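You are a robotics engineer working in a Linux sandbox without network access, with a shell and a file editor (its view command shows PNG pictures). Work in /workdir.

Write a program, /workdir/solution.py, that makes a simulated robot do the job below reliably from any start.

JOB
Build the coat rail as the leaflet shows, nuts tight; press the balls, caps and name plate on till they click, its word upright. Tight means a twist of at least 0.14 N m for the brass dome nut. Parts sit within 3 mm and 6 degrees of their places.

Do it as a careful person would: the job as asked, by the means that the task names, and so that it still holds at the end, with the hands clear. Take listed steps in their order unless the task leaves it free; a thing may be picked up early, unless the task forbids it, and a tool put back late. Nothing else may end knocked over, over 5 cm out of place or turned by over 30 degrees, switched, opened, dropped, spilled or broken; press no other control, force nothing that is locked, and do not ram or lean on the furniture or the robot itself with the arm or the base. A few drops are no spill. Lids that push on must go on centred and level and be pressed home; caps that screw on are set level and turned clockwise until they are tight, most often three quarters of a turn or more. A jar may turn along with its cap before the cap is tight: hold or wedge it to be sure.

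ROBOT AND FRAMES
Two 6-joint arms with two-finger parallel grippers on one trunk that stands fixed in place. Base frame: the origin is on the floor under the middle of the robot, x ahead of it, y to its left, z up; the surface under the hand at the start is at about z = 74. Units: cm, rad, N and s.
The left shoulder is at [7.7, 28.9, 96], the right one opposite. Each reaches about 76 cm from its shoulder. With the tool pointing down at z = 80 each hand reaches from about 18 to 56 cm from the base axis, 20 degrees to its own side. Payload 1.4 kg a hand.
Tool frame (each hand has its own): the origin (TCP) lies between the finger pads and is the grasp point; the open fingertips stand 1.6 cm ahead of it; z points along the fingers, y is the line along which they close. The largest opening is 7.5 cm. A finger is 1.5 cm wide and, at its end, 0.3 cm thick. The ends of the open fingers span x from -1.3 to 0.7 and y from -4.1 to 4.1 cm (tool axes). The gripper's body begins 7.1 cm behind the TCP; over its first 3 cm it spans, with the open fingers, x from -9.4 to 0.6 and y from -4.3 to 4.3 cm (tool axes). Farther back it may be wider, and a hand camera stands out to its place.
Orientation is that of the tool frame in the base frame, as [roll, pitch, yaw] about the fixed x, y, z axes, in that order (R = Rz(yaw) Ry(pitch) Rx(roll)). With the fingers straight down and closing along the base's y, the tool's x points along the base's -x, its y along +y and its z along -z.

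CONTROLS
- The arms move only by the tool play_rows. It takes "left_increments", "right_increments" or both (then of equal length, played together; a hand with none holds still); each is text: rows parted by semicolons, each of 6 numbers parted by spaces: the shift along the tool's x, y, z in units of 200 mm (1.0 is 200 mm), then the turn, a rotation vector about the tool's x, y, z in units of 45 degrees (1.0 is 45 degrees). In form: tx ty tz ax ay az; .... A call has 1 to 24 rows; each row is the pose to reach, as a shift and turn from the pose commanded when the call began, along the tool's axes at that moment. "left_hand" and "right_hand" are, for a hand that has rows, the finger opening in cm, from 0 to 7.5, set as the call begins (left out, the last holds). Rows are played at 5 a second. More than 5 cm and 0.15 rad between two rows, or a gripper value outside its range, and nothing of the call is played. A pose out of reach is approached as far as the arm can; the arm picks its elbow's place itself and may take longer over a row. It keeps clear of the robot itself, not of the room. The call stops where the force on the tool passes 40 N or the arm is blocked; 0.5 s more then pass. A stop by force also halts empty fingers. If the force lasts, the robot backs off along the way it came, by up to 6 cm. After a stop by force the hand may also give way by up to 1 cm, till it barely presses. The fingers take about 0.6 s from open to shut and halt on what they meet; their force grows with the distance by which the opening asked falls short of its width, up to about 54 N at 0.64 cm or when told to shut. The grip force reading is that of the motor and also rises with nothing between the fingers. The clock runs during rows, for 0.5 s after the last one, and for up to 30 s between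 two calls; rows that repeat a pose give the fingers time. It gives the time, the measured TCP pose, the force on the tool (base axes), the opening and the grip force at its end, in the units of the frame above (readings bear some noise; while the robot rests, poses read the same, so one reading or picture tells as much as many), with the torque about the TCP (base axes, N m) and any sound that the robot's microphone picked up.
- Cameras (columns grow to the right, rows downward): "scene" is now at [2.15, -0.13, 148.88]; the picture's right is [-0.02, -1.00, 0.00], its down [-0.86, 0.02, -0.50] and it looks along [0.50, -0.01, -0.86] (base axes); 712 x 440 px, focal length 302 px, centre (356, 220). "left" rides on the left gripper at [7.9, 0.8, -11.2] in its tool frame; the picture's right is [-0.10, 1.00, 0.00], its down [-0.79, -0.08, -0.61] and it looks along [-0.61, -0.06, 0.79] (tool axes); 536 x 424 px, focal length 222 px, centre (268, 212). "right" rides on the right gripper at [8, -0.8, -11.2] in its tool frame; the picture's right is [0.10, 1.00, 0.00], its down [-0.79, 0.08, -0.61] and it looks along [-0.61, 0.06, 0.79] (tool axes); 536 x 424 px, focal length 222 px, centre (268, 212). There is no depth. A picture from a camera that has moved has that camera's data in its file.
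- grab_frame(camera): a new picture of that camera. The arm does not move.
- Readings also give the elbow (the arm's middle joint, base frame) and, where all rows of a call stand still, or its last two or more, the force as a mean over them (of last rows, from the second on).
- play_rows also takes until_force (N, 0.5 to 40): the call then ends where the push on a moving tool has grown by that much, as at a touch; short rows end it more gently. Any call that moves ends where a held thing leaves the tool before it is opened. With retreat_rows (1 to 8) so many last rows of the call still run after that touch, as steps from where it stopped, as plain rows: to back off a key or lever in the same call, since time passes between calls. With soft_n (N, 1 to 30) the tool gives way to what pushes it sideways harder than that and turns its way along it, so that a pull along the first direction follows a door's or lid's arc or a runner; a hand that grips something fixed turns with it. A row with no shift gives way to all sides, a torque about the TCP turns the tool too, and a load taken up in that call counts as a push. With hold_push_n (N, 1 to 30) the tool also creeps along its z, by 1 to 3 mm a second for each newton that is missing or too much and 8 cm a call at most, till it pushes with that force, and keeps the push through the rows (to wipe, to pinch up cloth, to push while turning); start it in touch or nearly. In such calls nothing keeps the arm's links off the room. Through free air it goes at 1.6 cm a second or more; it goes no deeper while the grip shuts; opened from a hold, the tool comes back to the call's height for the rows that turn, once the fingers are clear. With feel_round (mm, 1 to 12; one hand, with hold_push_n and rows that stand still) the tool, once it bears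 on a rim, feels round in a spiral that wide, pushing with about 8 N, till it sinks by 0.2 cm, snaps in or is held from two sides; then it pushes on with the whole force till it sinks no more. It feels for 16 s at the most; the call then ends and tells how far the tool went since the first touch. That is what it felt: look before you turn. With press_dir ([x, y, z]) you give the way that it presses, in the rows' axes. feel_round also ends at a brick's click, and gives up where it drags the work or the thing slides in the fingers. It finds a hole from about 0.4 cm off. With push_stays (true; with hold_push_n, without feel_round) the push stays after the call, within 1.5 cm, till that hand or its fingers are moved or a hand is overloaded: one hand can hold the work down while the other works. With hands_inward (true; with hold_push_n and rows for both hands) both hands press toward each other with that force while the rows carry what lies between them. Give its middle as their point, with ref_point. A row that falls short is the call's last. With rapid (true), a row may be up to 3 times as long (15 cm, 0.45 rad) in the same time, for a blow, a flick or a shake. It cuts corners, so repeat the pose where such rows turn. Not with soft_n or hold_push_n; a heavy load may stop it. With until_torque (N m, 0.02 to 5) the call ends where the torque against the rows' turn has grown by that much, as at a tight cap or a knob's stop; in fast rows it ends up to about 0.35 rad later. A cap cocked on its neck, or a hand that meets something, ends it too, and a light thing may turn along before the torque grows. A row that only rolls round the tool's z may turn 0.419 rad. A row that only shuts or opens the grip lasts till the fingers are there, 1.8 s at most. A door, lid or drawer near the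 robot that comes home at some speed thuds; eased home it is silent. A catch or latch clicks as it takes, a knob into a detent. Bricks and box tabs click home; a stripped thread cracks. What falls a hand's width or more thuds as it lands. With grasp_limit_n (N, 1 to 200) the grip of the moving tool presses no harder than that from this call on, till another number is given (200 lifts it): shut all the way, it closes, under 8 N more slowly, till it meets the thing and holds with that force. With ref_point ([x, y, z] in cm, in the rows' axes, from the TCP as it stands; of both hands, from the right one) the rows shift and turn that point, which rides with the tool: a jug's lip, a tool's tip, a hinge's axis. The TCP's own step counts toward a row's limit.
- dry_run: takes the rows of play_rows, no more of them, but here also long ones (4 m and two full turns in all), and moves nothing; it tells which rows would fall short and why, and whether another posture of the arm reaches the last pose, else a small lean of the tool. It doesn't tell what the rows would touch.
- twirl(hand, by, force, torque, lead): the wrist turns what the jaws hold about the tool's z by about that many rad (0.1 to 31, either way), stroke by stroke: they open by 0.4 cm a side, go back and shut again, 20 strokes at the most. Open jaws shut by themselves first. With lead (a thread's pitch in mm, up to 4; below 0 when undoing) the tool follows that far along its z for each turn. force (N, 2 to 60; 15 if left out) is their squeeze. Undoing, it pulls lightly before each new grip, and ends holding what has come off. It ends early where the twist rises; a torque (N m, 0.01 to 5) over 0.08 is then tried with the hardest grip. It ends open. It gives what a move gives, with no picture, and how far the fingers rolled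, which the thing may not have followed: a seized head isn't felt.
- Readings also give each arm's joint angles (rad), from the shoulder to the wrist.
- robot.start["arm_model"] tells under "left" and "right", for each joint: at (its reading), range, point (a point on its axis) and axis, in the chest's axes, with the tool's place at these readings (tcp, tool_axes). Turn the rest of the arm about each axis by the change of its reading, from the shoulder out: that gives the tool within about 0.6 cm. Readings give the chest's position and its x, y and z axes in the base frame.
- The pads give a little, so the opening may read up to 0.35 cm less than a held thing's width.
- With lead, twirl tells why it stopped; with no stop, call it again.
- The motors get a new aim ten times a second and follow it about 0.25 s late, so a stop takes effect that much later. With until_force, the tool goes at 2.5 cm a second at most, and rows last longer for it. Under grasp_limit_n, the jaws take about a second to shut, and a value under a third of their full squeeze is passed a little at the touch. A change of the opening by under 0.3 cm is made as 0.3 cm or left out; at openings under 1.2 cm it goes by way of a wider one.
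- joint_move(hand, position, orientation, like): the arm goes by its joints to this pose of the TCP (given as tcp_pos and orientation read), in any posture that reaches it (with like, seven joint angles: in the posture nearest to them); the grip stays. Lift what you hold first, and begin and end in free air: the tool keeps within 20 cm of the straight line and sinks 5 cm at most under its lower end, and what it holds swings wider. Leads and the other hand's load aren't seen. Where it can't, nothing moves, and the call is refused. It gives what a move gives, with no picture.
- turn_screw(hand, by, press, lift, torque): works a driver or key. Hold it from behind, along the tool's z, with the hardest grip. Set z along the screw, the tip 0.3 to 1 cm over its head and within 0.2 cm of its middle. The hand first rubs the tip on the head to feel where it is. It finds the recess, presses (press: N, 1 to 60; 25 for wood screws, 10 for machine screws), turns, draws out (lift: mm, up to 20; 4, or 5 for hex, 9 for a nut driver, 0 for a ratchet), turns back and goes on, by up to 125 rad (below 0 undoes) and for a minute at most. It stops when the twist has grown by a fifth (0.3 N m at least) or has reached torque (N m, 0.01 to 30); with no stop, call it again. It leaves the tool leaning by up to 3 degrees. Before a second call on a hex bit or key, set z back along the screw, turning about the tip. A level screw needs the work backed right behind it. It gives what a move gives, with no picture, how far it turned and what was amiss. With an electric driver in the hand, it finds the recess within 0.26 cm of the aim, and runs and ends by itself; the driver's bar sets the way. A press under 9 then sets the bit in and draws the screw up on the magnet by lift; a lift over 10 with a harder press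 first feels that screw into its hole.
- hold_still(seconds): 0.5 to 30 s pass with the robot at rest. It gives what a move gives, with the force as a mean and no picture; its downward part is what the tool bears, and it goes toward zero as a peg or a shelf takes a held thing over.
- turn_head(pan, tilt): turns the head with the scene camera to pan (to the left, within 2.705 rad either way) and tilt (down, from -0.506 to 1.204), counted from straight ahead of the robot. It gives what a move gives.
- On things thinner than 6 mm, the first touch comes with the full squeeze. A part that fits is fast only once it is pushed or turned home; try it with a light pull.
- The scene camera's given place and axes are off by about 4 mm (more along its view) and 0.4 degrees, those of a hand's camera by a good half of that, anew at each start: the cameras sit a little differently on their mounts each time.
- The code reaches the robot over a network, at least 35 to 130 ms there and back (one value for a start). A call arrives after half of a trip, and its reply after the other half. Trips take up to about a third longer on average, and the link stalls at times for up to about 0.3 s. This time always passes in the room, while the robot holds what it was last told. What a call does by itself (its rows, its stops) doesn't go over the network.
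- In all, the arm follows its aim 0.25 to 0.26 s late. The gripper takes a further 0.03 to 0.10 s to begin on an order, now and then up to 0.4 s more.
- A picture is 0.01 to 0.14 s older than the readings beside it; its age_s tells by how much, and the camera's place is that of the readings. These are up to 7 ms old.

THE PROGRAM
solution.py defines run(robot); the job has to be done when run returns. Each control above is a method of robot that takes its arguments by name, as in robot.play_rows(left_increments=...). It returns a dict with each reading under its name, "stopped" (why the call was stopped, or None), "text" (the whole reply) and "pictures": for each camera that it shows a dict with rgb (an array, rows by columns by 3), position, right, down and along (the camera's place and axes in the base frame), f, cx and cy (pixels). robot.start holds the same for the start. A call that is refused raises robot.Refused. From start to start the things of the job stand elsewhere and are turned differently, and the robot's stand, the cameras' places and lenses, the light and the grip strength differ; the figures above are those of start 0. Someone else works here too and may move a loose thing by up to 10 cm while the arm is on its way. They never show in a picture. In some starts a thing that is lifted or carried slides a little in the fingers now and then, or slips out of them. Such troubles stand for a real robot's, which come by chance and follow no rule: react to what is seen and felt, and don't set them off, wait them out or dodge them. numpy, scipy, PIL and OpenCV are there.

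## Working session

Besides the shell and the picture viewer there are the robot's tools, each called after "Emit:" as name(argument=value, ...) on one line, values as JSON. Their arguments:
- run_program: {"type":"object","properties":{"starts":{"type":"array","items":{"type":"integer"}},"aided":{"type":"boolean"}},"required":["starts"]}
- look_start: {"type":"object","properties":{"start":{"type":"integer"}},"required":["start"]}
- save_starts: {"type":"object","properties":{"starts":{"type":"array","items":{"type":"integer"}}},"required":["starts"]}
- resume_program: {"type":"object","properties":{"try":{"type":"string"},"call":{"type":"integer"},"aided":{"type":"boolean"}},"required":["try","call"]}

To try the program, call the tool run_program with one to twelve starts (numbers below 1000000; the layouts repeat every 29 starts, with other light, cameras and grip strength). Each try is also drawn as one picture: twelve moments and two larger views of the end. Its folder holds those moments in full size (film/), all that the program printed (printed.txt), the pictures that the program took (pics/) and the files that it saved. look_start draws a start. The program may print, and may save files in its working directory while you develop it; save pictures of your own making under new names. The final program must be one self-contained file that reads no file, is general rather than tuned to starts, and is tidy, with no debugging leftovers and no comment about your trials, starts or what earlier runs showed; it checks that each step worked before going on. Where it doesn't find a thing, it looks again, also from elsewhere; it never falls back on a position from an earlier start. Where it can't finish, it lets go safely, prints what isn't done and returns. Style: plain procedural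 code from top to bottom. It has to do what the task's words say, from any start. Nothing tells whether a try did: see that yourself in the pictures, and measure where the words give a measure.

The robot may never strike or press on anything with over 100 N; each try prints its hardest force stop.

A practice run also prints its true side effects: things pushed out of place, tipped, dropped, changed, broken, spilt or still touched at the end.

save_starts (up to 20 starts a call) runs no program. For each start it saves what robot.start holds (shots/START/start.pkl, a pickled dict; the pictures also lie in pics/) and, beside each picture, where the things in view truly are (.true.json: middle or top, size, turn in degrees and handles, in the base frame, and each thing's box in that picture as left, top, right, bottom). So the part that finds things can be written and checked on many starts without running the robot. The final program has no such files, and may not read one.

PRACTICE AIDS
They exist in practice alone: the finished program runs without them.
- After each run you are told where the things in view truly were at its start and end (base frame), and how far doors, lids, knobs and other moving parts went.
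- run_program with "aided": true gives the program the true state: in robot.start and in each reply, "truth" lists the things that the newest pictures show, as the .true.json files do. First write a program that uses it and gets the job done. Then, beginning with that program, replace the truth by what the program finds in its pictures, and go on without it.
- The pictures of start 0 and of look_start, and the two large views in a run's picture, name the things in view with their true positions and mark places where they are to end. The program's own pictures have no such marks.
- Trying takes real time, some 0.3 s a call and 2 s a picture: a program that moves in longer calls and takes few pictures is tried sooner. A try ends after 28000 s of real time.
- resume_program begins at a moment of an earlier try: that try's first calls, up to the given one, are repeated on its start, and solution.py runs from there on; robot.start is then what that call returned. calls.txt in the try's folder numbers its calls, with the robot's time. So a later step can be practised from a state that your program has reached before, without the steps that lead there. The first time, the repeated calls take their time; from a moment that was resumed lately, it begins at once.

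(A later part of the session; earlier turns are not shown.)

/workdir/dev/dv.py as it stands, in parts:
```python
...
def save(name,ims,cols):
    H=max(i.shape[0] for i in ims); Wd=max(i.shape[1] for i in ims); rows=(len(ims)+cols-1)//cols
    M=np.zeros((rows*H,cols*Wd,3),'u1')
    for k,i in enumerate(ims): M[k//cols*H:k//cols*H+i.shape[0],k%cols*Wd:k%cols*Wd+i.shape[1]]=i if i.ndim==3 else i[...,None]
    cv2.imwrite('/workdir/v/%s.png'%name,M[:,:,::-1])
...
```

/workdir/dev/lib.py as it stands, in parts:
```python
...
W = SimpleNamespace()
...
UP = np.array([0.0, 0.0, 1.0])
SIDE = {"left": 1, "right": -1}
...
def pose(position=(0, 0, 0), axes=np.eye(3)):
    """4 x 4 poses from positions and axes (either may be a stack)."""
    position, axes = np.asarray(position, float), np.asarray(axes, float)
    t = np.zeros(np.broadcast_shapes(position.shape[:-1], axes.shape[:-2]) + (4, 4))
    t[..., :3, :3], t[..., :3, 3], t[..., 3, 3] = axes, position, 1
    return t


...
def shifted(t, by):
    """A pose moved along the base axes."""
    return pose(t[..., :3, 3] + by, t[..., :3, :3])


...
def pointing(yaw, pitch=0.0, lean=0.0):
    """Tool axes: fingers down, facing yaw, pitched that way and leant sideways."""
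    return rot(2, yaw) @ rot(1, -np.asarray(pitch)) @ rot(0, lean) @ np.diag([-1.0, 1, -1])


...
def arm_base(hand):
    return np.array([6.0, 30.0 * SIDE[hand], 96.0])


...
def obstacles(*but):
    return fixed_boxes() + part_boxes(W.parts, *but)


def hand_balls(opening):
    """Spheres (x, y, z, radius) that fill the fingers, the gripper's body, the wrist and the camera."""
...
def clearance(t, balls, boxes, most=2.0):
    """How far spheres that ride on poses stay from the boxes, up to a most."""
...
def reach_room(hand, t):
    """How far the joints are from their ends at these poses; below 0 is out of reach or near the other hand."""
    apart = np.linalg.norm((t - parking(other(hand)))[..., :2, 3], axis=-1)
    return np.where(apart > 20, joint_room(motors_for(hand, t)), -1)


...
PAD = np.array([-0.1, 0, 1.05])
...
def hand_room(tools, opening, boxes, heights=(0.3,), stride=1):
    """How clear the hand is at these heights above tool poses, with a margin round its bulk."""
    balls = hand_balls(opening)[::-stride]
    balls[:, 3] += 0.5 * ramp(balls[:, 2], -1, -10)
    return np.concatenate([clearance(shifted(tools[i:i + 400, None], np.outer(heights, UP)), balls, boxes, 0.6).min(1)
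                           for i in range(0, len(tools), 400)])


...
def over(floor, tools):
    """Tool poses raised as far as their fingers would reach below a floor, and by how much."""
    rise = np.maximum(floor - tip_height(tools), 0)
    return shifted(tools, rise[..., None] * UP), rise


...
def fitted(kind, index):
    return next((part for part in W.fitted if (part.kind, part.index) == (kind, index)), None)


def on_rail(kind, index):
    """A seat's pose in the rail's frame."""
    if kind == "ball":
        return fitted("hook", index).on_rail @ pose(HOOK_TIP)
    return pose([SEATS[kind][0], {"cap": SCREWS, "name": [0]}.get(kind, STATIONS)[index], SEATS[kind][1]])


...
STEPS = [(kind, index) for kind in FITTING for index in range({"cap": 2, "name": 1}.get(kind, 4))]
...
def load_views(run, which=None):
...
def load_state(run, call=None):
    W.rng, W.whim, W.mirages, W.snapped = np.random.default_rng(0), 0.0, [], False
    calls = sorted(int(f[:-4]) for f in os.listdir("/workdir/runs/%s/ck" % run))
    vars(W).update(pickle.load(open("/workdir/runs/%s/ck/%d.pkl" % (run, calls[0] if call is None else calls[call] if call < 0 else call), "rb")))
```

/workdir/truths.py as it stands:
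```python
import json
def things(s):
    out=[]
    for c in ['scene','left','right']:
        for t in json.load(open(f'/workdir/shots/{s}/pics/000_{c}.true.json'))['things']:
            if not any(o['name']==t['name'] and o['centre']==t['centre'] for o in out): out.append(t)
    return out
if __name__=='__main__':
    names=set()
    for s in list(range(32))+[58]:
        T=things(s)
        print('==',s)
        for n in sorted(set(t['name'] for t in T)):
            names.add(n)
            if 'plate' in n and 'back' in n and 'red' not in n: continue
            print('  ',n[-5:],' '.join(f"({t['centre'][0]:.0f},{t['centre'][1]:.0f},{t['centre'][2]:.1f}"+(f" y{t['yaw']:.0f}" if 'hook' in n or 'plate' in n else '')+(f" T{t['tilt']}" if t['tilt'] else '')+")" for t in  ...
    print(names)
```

```bash
cd /workdir/dev; export OMP_NUM_THREADS=1 OPENBLAS_NUM_THREADS=1; cat > t61.py <<'E'
from dv import *
def setup(run,upto):
    load_state(run,-1); W.held=None; W.fitted=[]; W.parts=[]
    for kind,k in STEPS:
        if (kind,k)==upto: break
        local=on_rail(kind,k); W.fitted.append(SimpleNamespace(kind=kind,colour=None,index=k,on_rail=local,pose=W.rail@local))
if __name__=='__main__':
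  for run,ks in (('034_start9',(1,2,3)),('034_start20',(2,3)),('034_start10',(3,))):
    for k in ks:
        setup(run,('nut',k)); seat=W.rail@on_rail('nut',k); B=obstacles()
        yaws=np.arange(-100,101,2.5)
        print(run,k,[round(float(np.linalg.norm((seat[:3,3]-arm_base(h))[:2])),1) for h in SIDE])
        for pitch in (25,30,35,40,45,50,55,60):
            t=seat@pose([0,0,.65+.2],pointing(np.radians(yaws),np.radians(pitch)))@pose(-PAD)
            room=hand_room(t,2.14+.7,B,(0,.5)); r=[reach_room(h,t)>.04 for h in SIDE]
            print(pitch,''.join('.' if not(a or b) else 'x' if c<-.15 else '+' if c<.12 else 'B' if a and b else 'L' if a else 'R' for a,b,c in zip(*r,room)))
E
python3 t61.py
```

```text
034_start9 1 [61.3, 75.8]
25 .................................................................................
30 ................................+LLLLL...........................................
35 .....................xxxxxxxxxxxx++LLLLLLLLLLL++xx...............................
40 .................xxxxxxxxxxxxxxxxxx++LLLLLLL++xxxxxxxx...........................
45 ..............xxxxxxxxxxxxxxxxxxxxxx++LLLLL++xxxxxxxxxxx.........................
50 .............+xxxxxxxxxxxxxxxxxxxxxxx+++++++xxxxxxxxxxxxxx.......................
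55 ............xxxxxxxxxxxxxxxxxxxxxxxxx+LLLLL+xxxxxxxxxxxxxxx......................
60 ...........xxxxxxxxxxxxxxxxxxxxxxxxxxxxxxxxxxxxxxxxxxxxxxxxx.....................
034_start9 2 [65.5, 68.6]
25 .................................................................................
30 .................................................................................
35 .................................................................................
40 ...........................xxxxxxxx..............................................
45 ...................xxxxxxxxxxxxxxxxx++LLLLL......................................
50 ...............xxxxxxxxxxxxxxxxxxxxxx+++++++xxxxxxxxxxxxxxxxx....................
55 .............xxxxxxxxxxxxxxxxxxxxxxxx+LBBBB+xxxxxxxxxxxxxxxxxxxxx................
60 ...........xxxxxxxxxxxxxxxxxxxxxxxxxxxxxxxxxxxxxxxxxxxxxxxxxxxxxxxxx.............
034_start9 3 [69.1, 65.0]
25 .................................................................................
30 .................................................................................
35 .................................................................................
40 .........................................RRR++xxxxxxxxxxxxx......................
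45 ...................................x++RRRRR++xxxxxxxxxxxxxxxxxxx.................
50 ........................xxxxxxxxxxxxx+++++++xxxxxxxxxxxxxxxxxxxxxxx..............
55 .................xxxxxxxxxxxxxxxxxxxx+BBRRR+xxxxxxxxxxxxxxxxxxxxx++++............
60 ..............xxxxxxxxxxxxxxxxxxxxxxx+++B+++xxxxxxxxxxxxxxxxxxxxx++++++..........
034_start20 2 [63.7, 71.1]
25 .................................................................................
30 .................................................................................
35 ..........................xxxxxxx++LLLL..........................................
40 ..................xxxxxxxxxxxxxxxxx++LLLLLLL++x..................................
45 ...............xxxxxxxxxxxxxxxxxxxxx++LLLLL++xxxxx...............................
50 .............xxxxxxxxxxxxxxxxxxxxxxxx+++++++xxxxxxxxx............................
55 ...........xxxxxxxxxxxxxxxxxxxxxxxxxx+LLLLL+xxxxxxxxxxxxxxx......................
60 ..........xxxxxxxxxxxxxxxxxxxxxxxxxxxxxxxxxxxxxxxxxxxxxxxxxxxxxx.................
034_start20 3 [66.8, 67.1]
25 .................................................................................
30 .................................................................................
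35 .................................................................................
40 .................................................................................
45 ....................xxxxxxxxxxxxxxxx++LL...++xxxxxxxxxxxxxxx.....................
50 ................xxxxxxxxxxxxxxxxxxxxx+++++++xxxxxxxxxxxxxxxxxxxxx................
55 .............xxxxxxxxxxxxxxxxxxxxxxxx+BBBBB+xxxxxxxxxxxxxxxxxxxxx+++.............
60 ...........xxxxxxxxxxxxxxxxxxxxxxxxxx+++B+++xxxxxxxxxxxxxxxxxxxxxxxxx+...........
034_start10 3 [62.2, 62.7]
25 .................................................................................
30 .................................................................................
35 ................xxxxxxxxxxxxxxxxx++LLLLLLBRRRR++xxxxxxxxxxxxxxxx.................
40 ............xxxxxxxxxxxxxxxxxxxxxxx++BBBBBBB++xxxxxxxxxxxxxxxxxxxxxxx............
45 .........++++xxxxxxxxxxxxxxxxxxxxxxx++BBBBB++xxxxxxxxxxxxxxxxxxxxxxx++++.........
50 .......+++++++xxxxxxxxxxxxxxxxxxxxxxx+++++++xxxxxxxxxxxxxxxxxxxxxxx+++++++.......
55 ......xxxxxxxxxxxxxxxxxxxxxxxxxxxxxxx+BBBBB+xxxxxxxxxxxxxxxxxxxxx++++++++++......
60 .....xxxxxxxxxxxxxxxxxxxxxxxxxxxxxxxx+++B+++xxxxxxxxxxxxxxxxxxxxx++++xxxxx++.....
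```

```bash
cd /workdir/dev; export OMP_NUM_THREADS=1 OPENBLAS_NUM_THREADS=1; cat > t62.py <<'E'
from t61 import *
for run in ('034_start9','034_start10','034_start20','034_start1'):
    setup(run,('name',0)); seat=W.rail@on_rail('name',0); B=obstacles()
    print(run,[round(float(np.linalg.norm((seat[:3,3]-arm_base(h))[:2])),1) for h in SIDE])
    for yaw,w in ((0,5.54),(90,2.6),(-90,2.6)):
        P=np.arange(-40,61,5); t=over(seat[2,3]+.2,seat@pose([0,0,.5],pointing(np.radians(yaw),np.radians(P)))@pose(-PAD))[0]
        r=[reach_room(h,t)>.02 for h in SIDE]
        for op in (w,w+.4):
            room=np.array([clearance(shifted(t,h*UP),hand_balls(op),B) for h in (0,1,2,3,4)]).min(0)
            print(yaw,op,' '.join('%d%s:%.2f'%(p,'B' if a and b else 'L' if a else 'R',c) for p,a,b,c in zip(P,*r,room) if a or b))
E
python3 t62.py; python3 - <<'E'
from dv import *
V=[v for v in load_views('032_start12') if v.tag=='hover'][-3:-2]
V+=[v for v in load_views('034_start8') if v.tag=='examine'][:3]
save('a',[v.rgb for v in V],2)
E
```

```text
034_start9 [61.4, 70.5]
0 5.54 35L:-0.43 40L:-0.32 45L:-0.17 50L:-0.12 55L:0.07 60L:-0.22
0 5.94 35L:-0.63 40L:-0.50 45L:-0.37 50L:-0.31 55L:-0.11 60L:-0.22
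90 2.6 
90 3.0 
-90 2.6 
-90 3.0 
034_start10 [55.1, 69.5]
0 5.54 15L:-0.07 20L:-0.33 25L:-0.44 30L:-0.44 35L:-0.43 40L:-0.32 45L:-0.17 50L:-0.12 55L:0.07 60L:-0.37
0 5.94 15L:-0.24 20L:-0.51 25L:-0.64 30L:-0.64 35L:-0.63 40L:-0.50 45L:-0.37 50L:-0.31 55L:-0.11 60L:-0.37
90 2.6 -40L:-2.24 -35L:-1.77 -30L:-2.18 -25L:-2.28 -20L:-2.10 -15L:-1.68
90 3.0 -40L:-2.24 -35L:-1.77 -30L:-2.18 -25L:-2.28 -20L:-2.08 -15L:-1.68
-90 2.6 35L:-0.62 40L:-1.07 45L:-1.79 50L:-2.28 55L:-2.25 60L:-2.13
-90 3.0 35L:-0.62 40L:-1.07 45L:-1.79 50L:-2.28 55L:-2.25 60L:-2.13
034_start20 [60.0, 73.4]
0 5.54 30L:-0.44 35L:-0.43 40L:-0.32 45L:-0.17 50L:-0.12 55L:0.07 60L:-0.10
0 5.94 30L:-0.64 35L:-0.63 40L:-0.50 45L:-0.37 50L:-0.31 55L:-0.11 60L:-0.10
90 2.6 
90 3.0 
-90 2.6 
-90 3.0 
034_start1 [49.1, 69.3]
0 5.54 5L:0.20 10L:0.21 15L:-0.07 20L:-0.33 25L:-0.44 30L:-0.44 35L:-0.43 40L:-0.32 45L:-0.17 50L:-0.12 55L:0.07 60L:-0.66
0 5.94 5L:0.20 10L:0.13 15L:-0.24 20L:-0.51 25L:-0.64 30L:-0.64 35L:-0.63 40L:-0.50 45L:-0.37 50L:-0.31 55L:-0.11 60L:-0.66
90 2.6 -40L:-2.24 -35L:-1.77 -30L:-2.18 -25L:-2.28 -20L:-2.10 -15L:-1.68 -10L:-1.55 -5L:-1.93 0L:-1.79 5L:-1.27 10L:-0.88 15L:-0.26 20L:0.22 25L:-0.01 30L:-0.55
90 3.0 -40L:-2.24 -35L:-1.77 -30L:-2.18 -25L:-2.28 -20L:-2.08 -15L:-1.68 -10L:-1.55 -5L:-1.93 0L:-1.79 5L:-1.27 10L:-0.88 15L:-0.26 20L:0.22 25L:-0.01 30L:-0.55
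-90 2.6 -20L:-2.10 -15L:-1.68 -10L:-1.55 -5L:-1.93 0L:-1.79 5L:-1.27 10L:-0.88 15L:-0.26 20L:0.22 25L:-0.01 30L:-0.55 35L:-0.62 40L:-1.07 45L:-1.79 50L:-2.28 55L:-2.25 60L:-2.13
-90 3.0 -20L:-2.08 -15L:-1.68 -10L:-1.55 -5L:-1.93 0L:-1.79 5L:-1.27 10L:-0.88 15L:-0.26 20L:0.22 25L:-0.01 30L:-0.55 35L:-0.62 40L:-1.07 45L:-1.79 50L:-2.28 55L:-2.25 60L:-2.13
```

View /workdir/v/a.png

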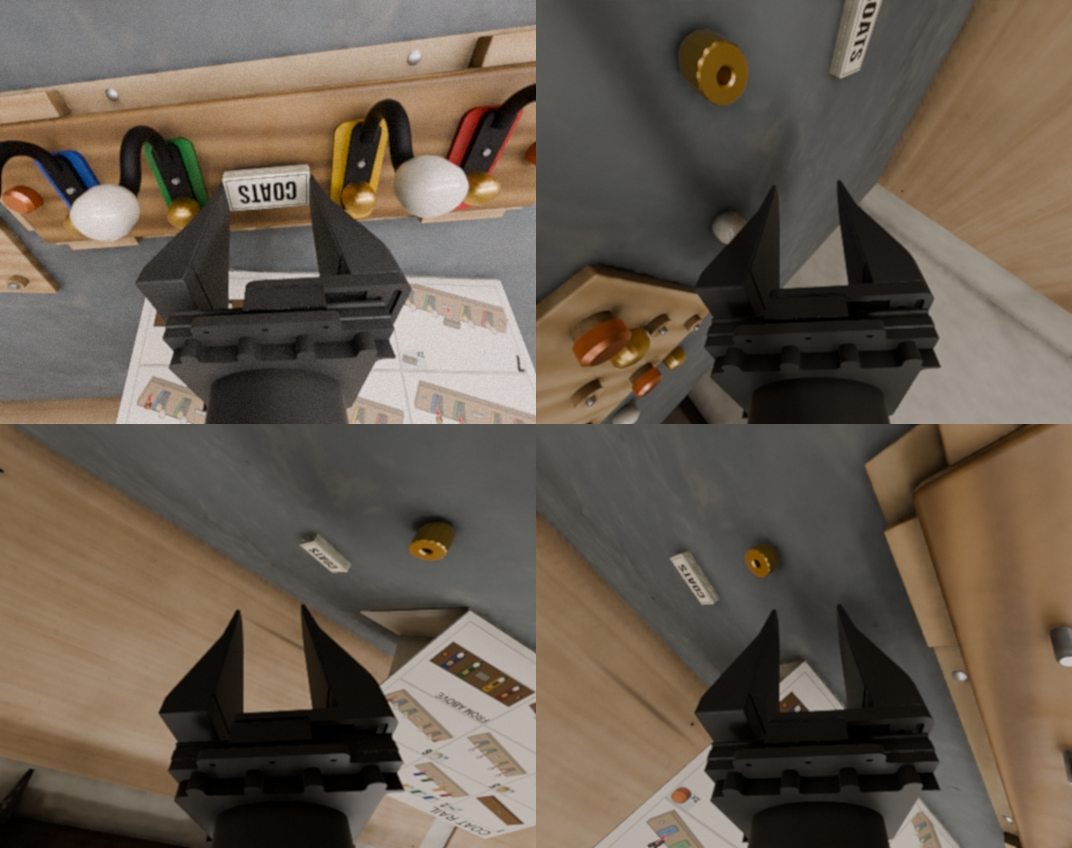

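```bash
cd /workdir; ls dev; wc -l dev/m[0-9]*.py
```

```text
big0.pkl
build.sh
crops.py
d_head.py
dv.py
e1.py
e2.py
e3.py
e4.py
e5.py
e6.py
ed.py
exam.pkl
fit.py
fx.pkl
k0.py
lg.sh
lib.py
m1_base.py
m1b_shapes.py
m2_vision.py
m3_calib.py
m4_colour.py
m5_fit.py
m6_scene.py
m7_space.py
m8_examine.py
m90_plan.py
m91_handle.py
m92_seat.py
m93_run.py
old
ortho.py
pba.py
rnd.py
round.pkl
round2.pkl
round3.pkl
sfm.py
shp.py
sv.py
t1.py
t10.py
t11.py
t12.py
t13.py
t14.py
t15.py
t16.py
t17.py
t18.py
t19.py
t2.py
t20.py
t21.py
t22.py
t23.py
t24.py
t25.py
t26.py
t27.py
t3.py
t30.py
t31.py
t32.py
t33.py
t34.py
t35.py
t36.py
t37.py
t38.py
t39.py
t4.py
t40.py
t41.py
t42.py
t43.py
t44.pkl
t44.py
t45.py
t46.py
t47.py
t48.py
t5.py
t50.py
t51.py
t52.py
t53.py
t54.py
t55.py
t56.py
t57.py
t58.py
t59.py
t6.py
t60.py
t61.py
t62.py
t7.py
t8.py
t9.py
tr.sh
x0.py
x1.py
x10.py
x11.py
x12.py
x2.py
x3.py
x4.py
x5.py
y1.py
y2.py
y3.py
y4.py
y5.py
y6.py
z1.py
z2.py
   311 dev/m1_base.py
    86 dev/m1b_shapes.py
    69 dev/m2_vision.py
   152 dev/m3_calib.py
    44 dev/m4_colour.py
   113 dev/m5_fit.py
   212 dev/m6_scene.py
   246 dev/m7_space.py
   154 dev/m8_examine.py
   228 dev/m90_plan.py
   262 dev/m91_handle.py
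   231 dev/m92_seat.py
    83 dev/m93_run.py
  2191 total
```

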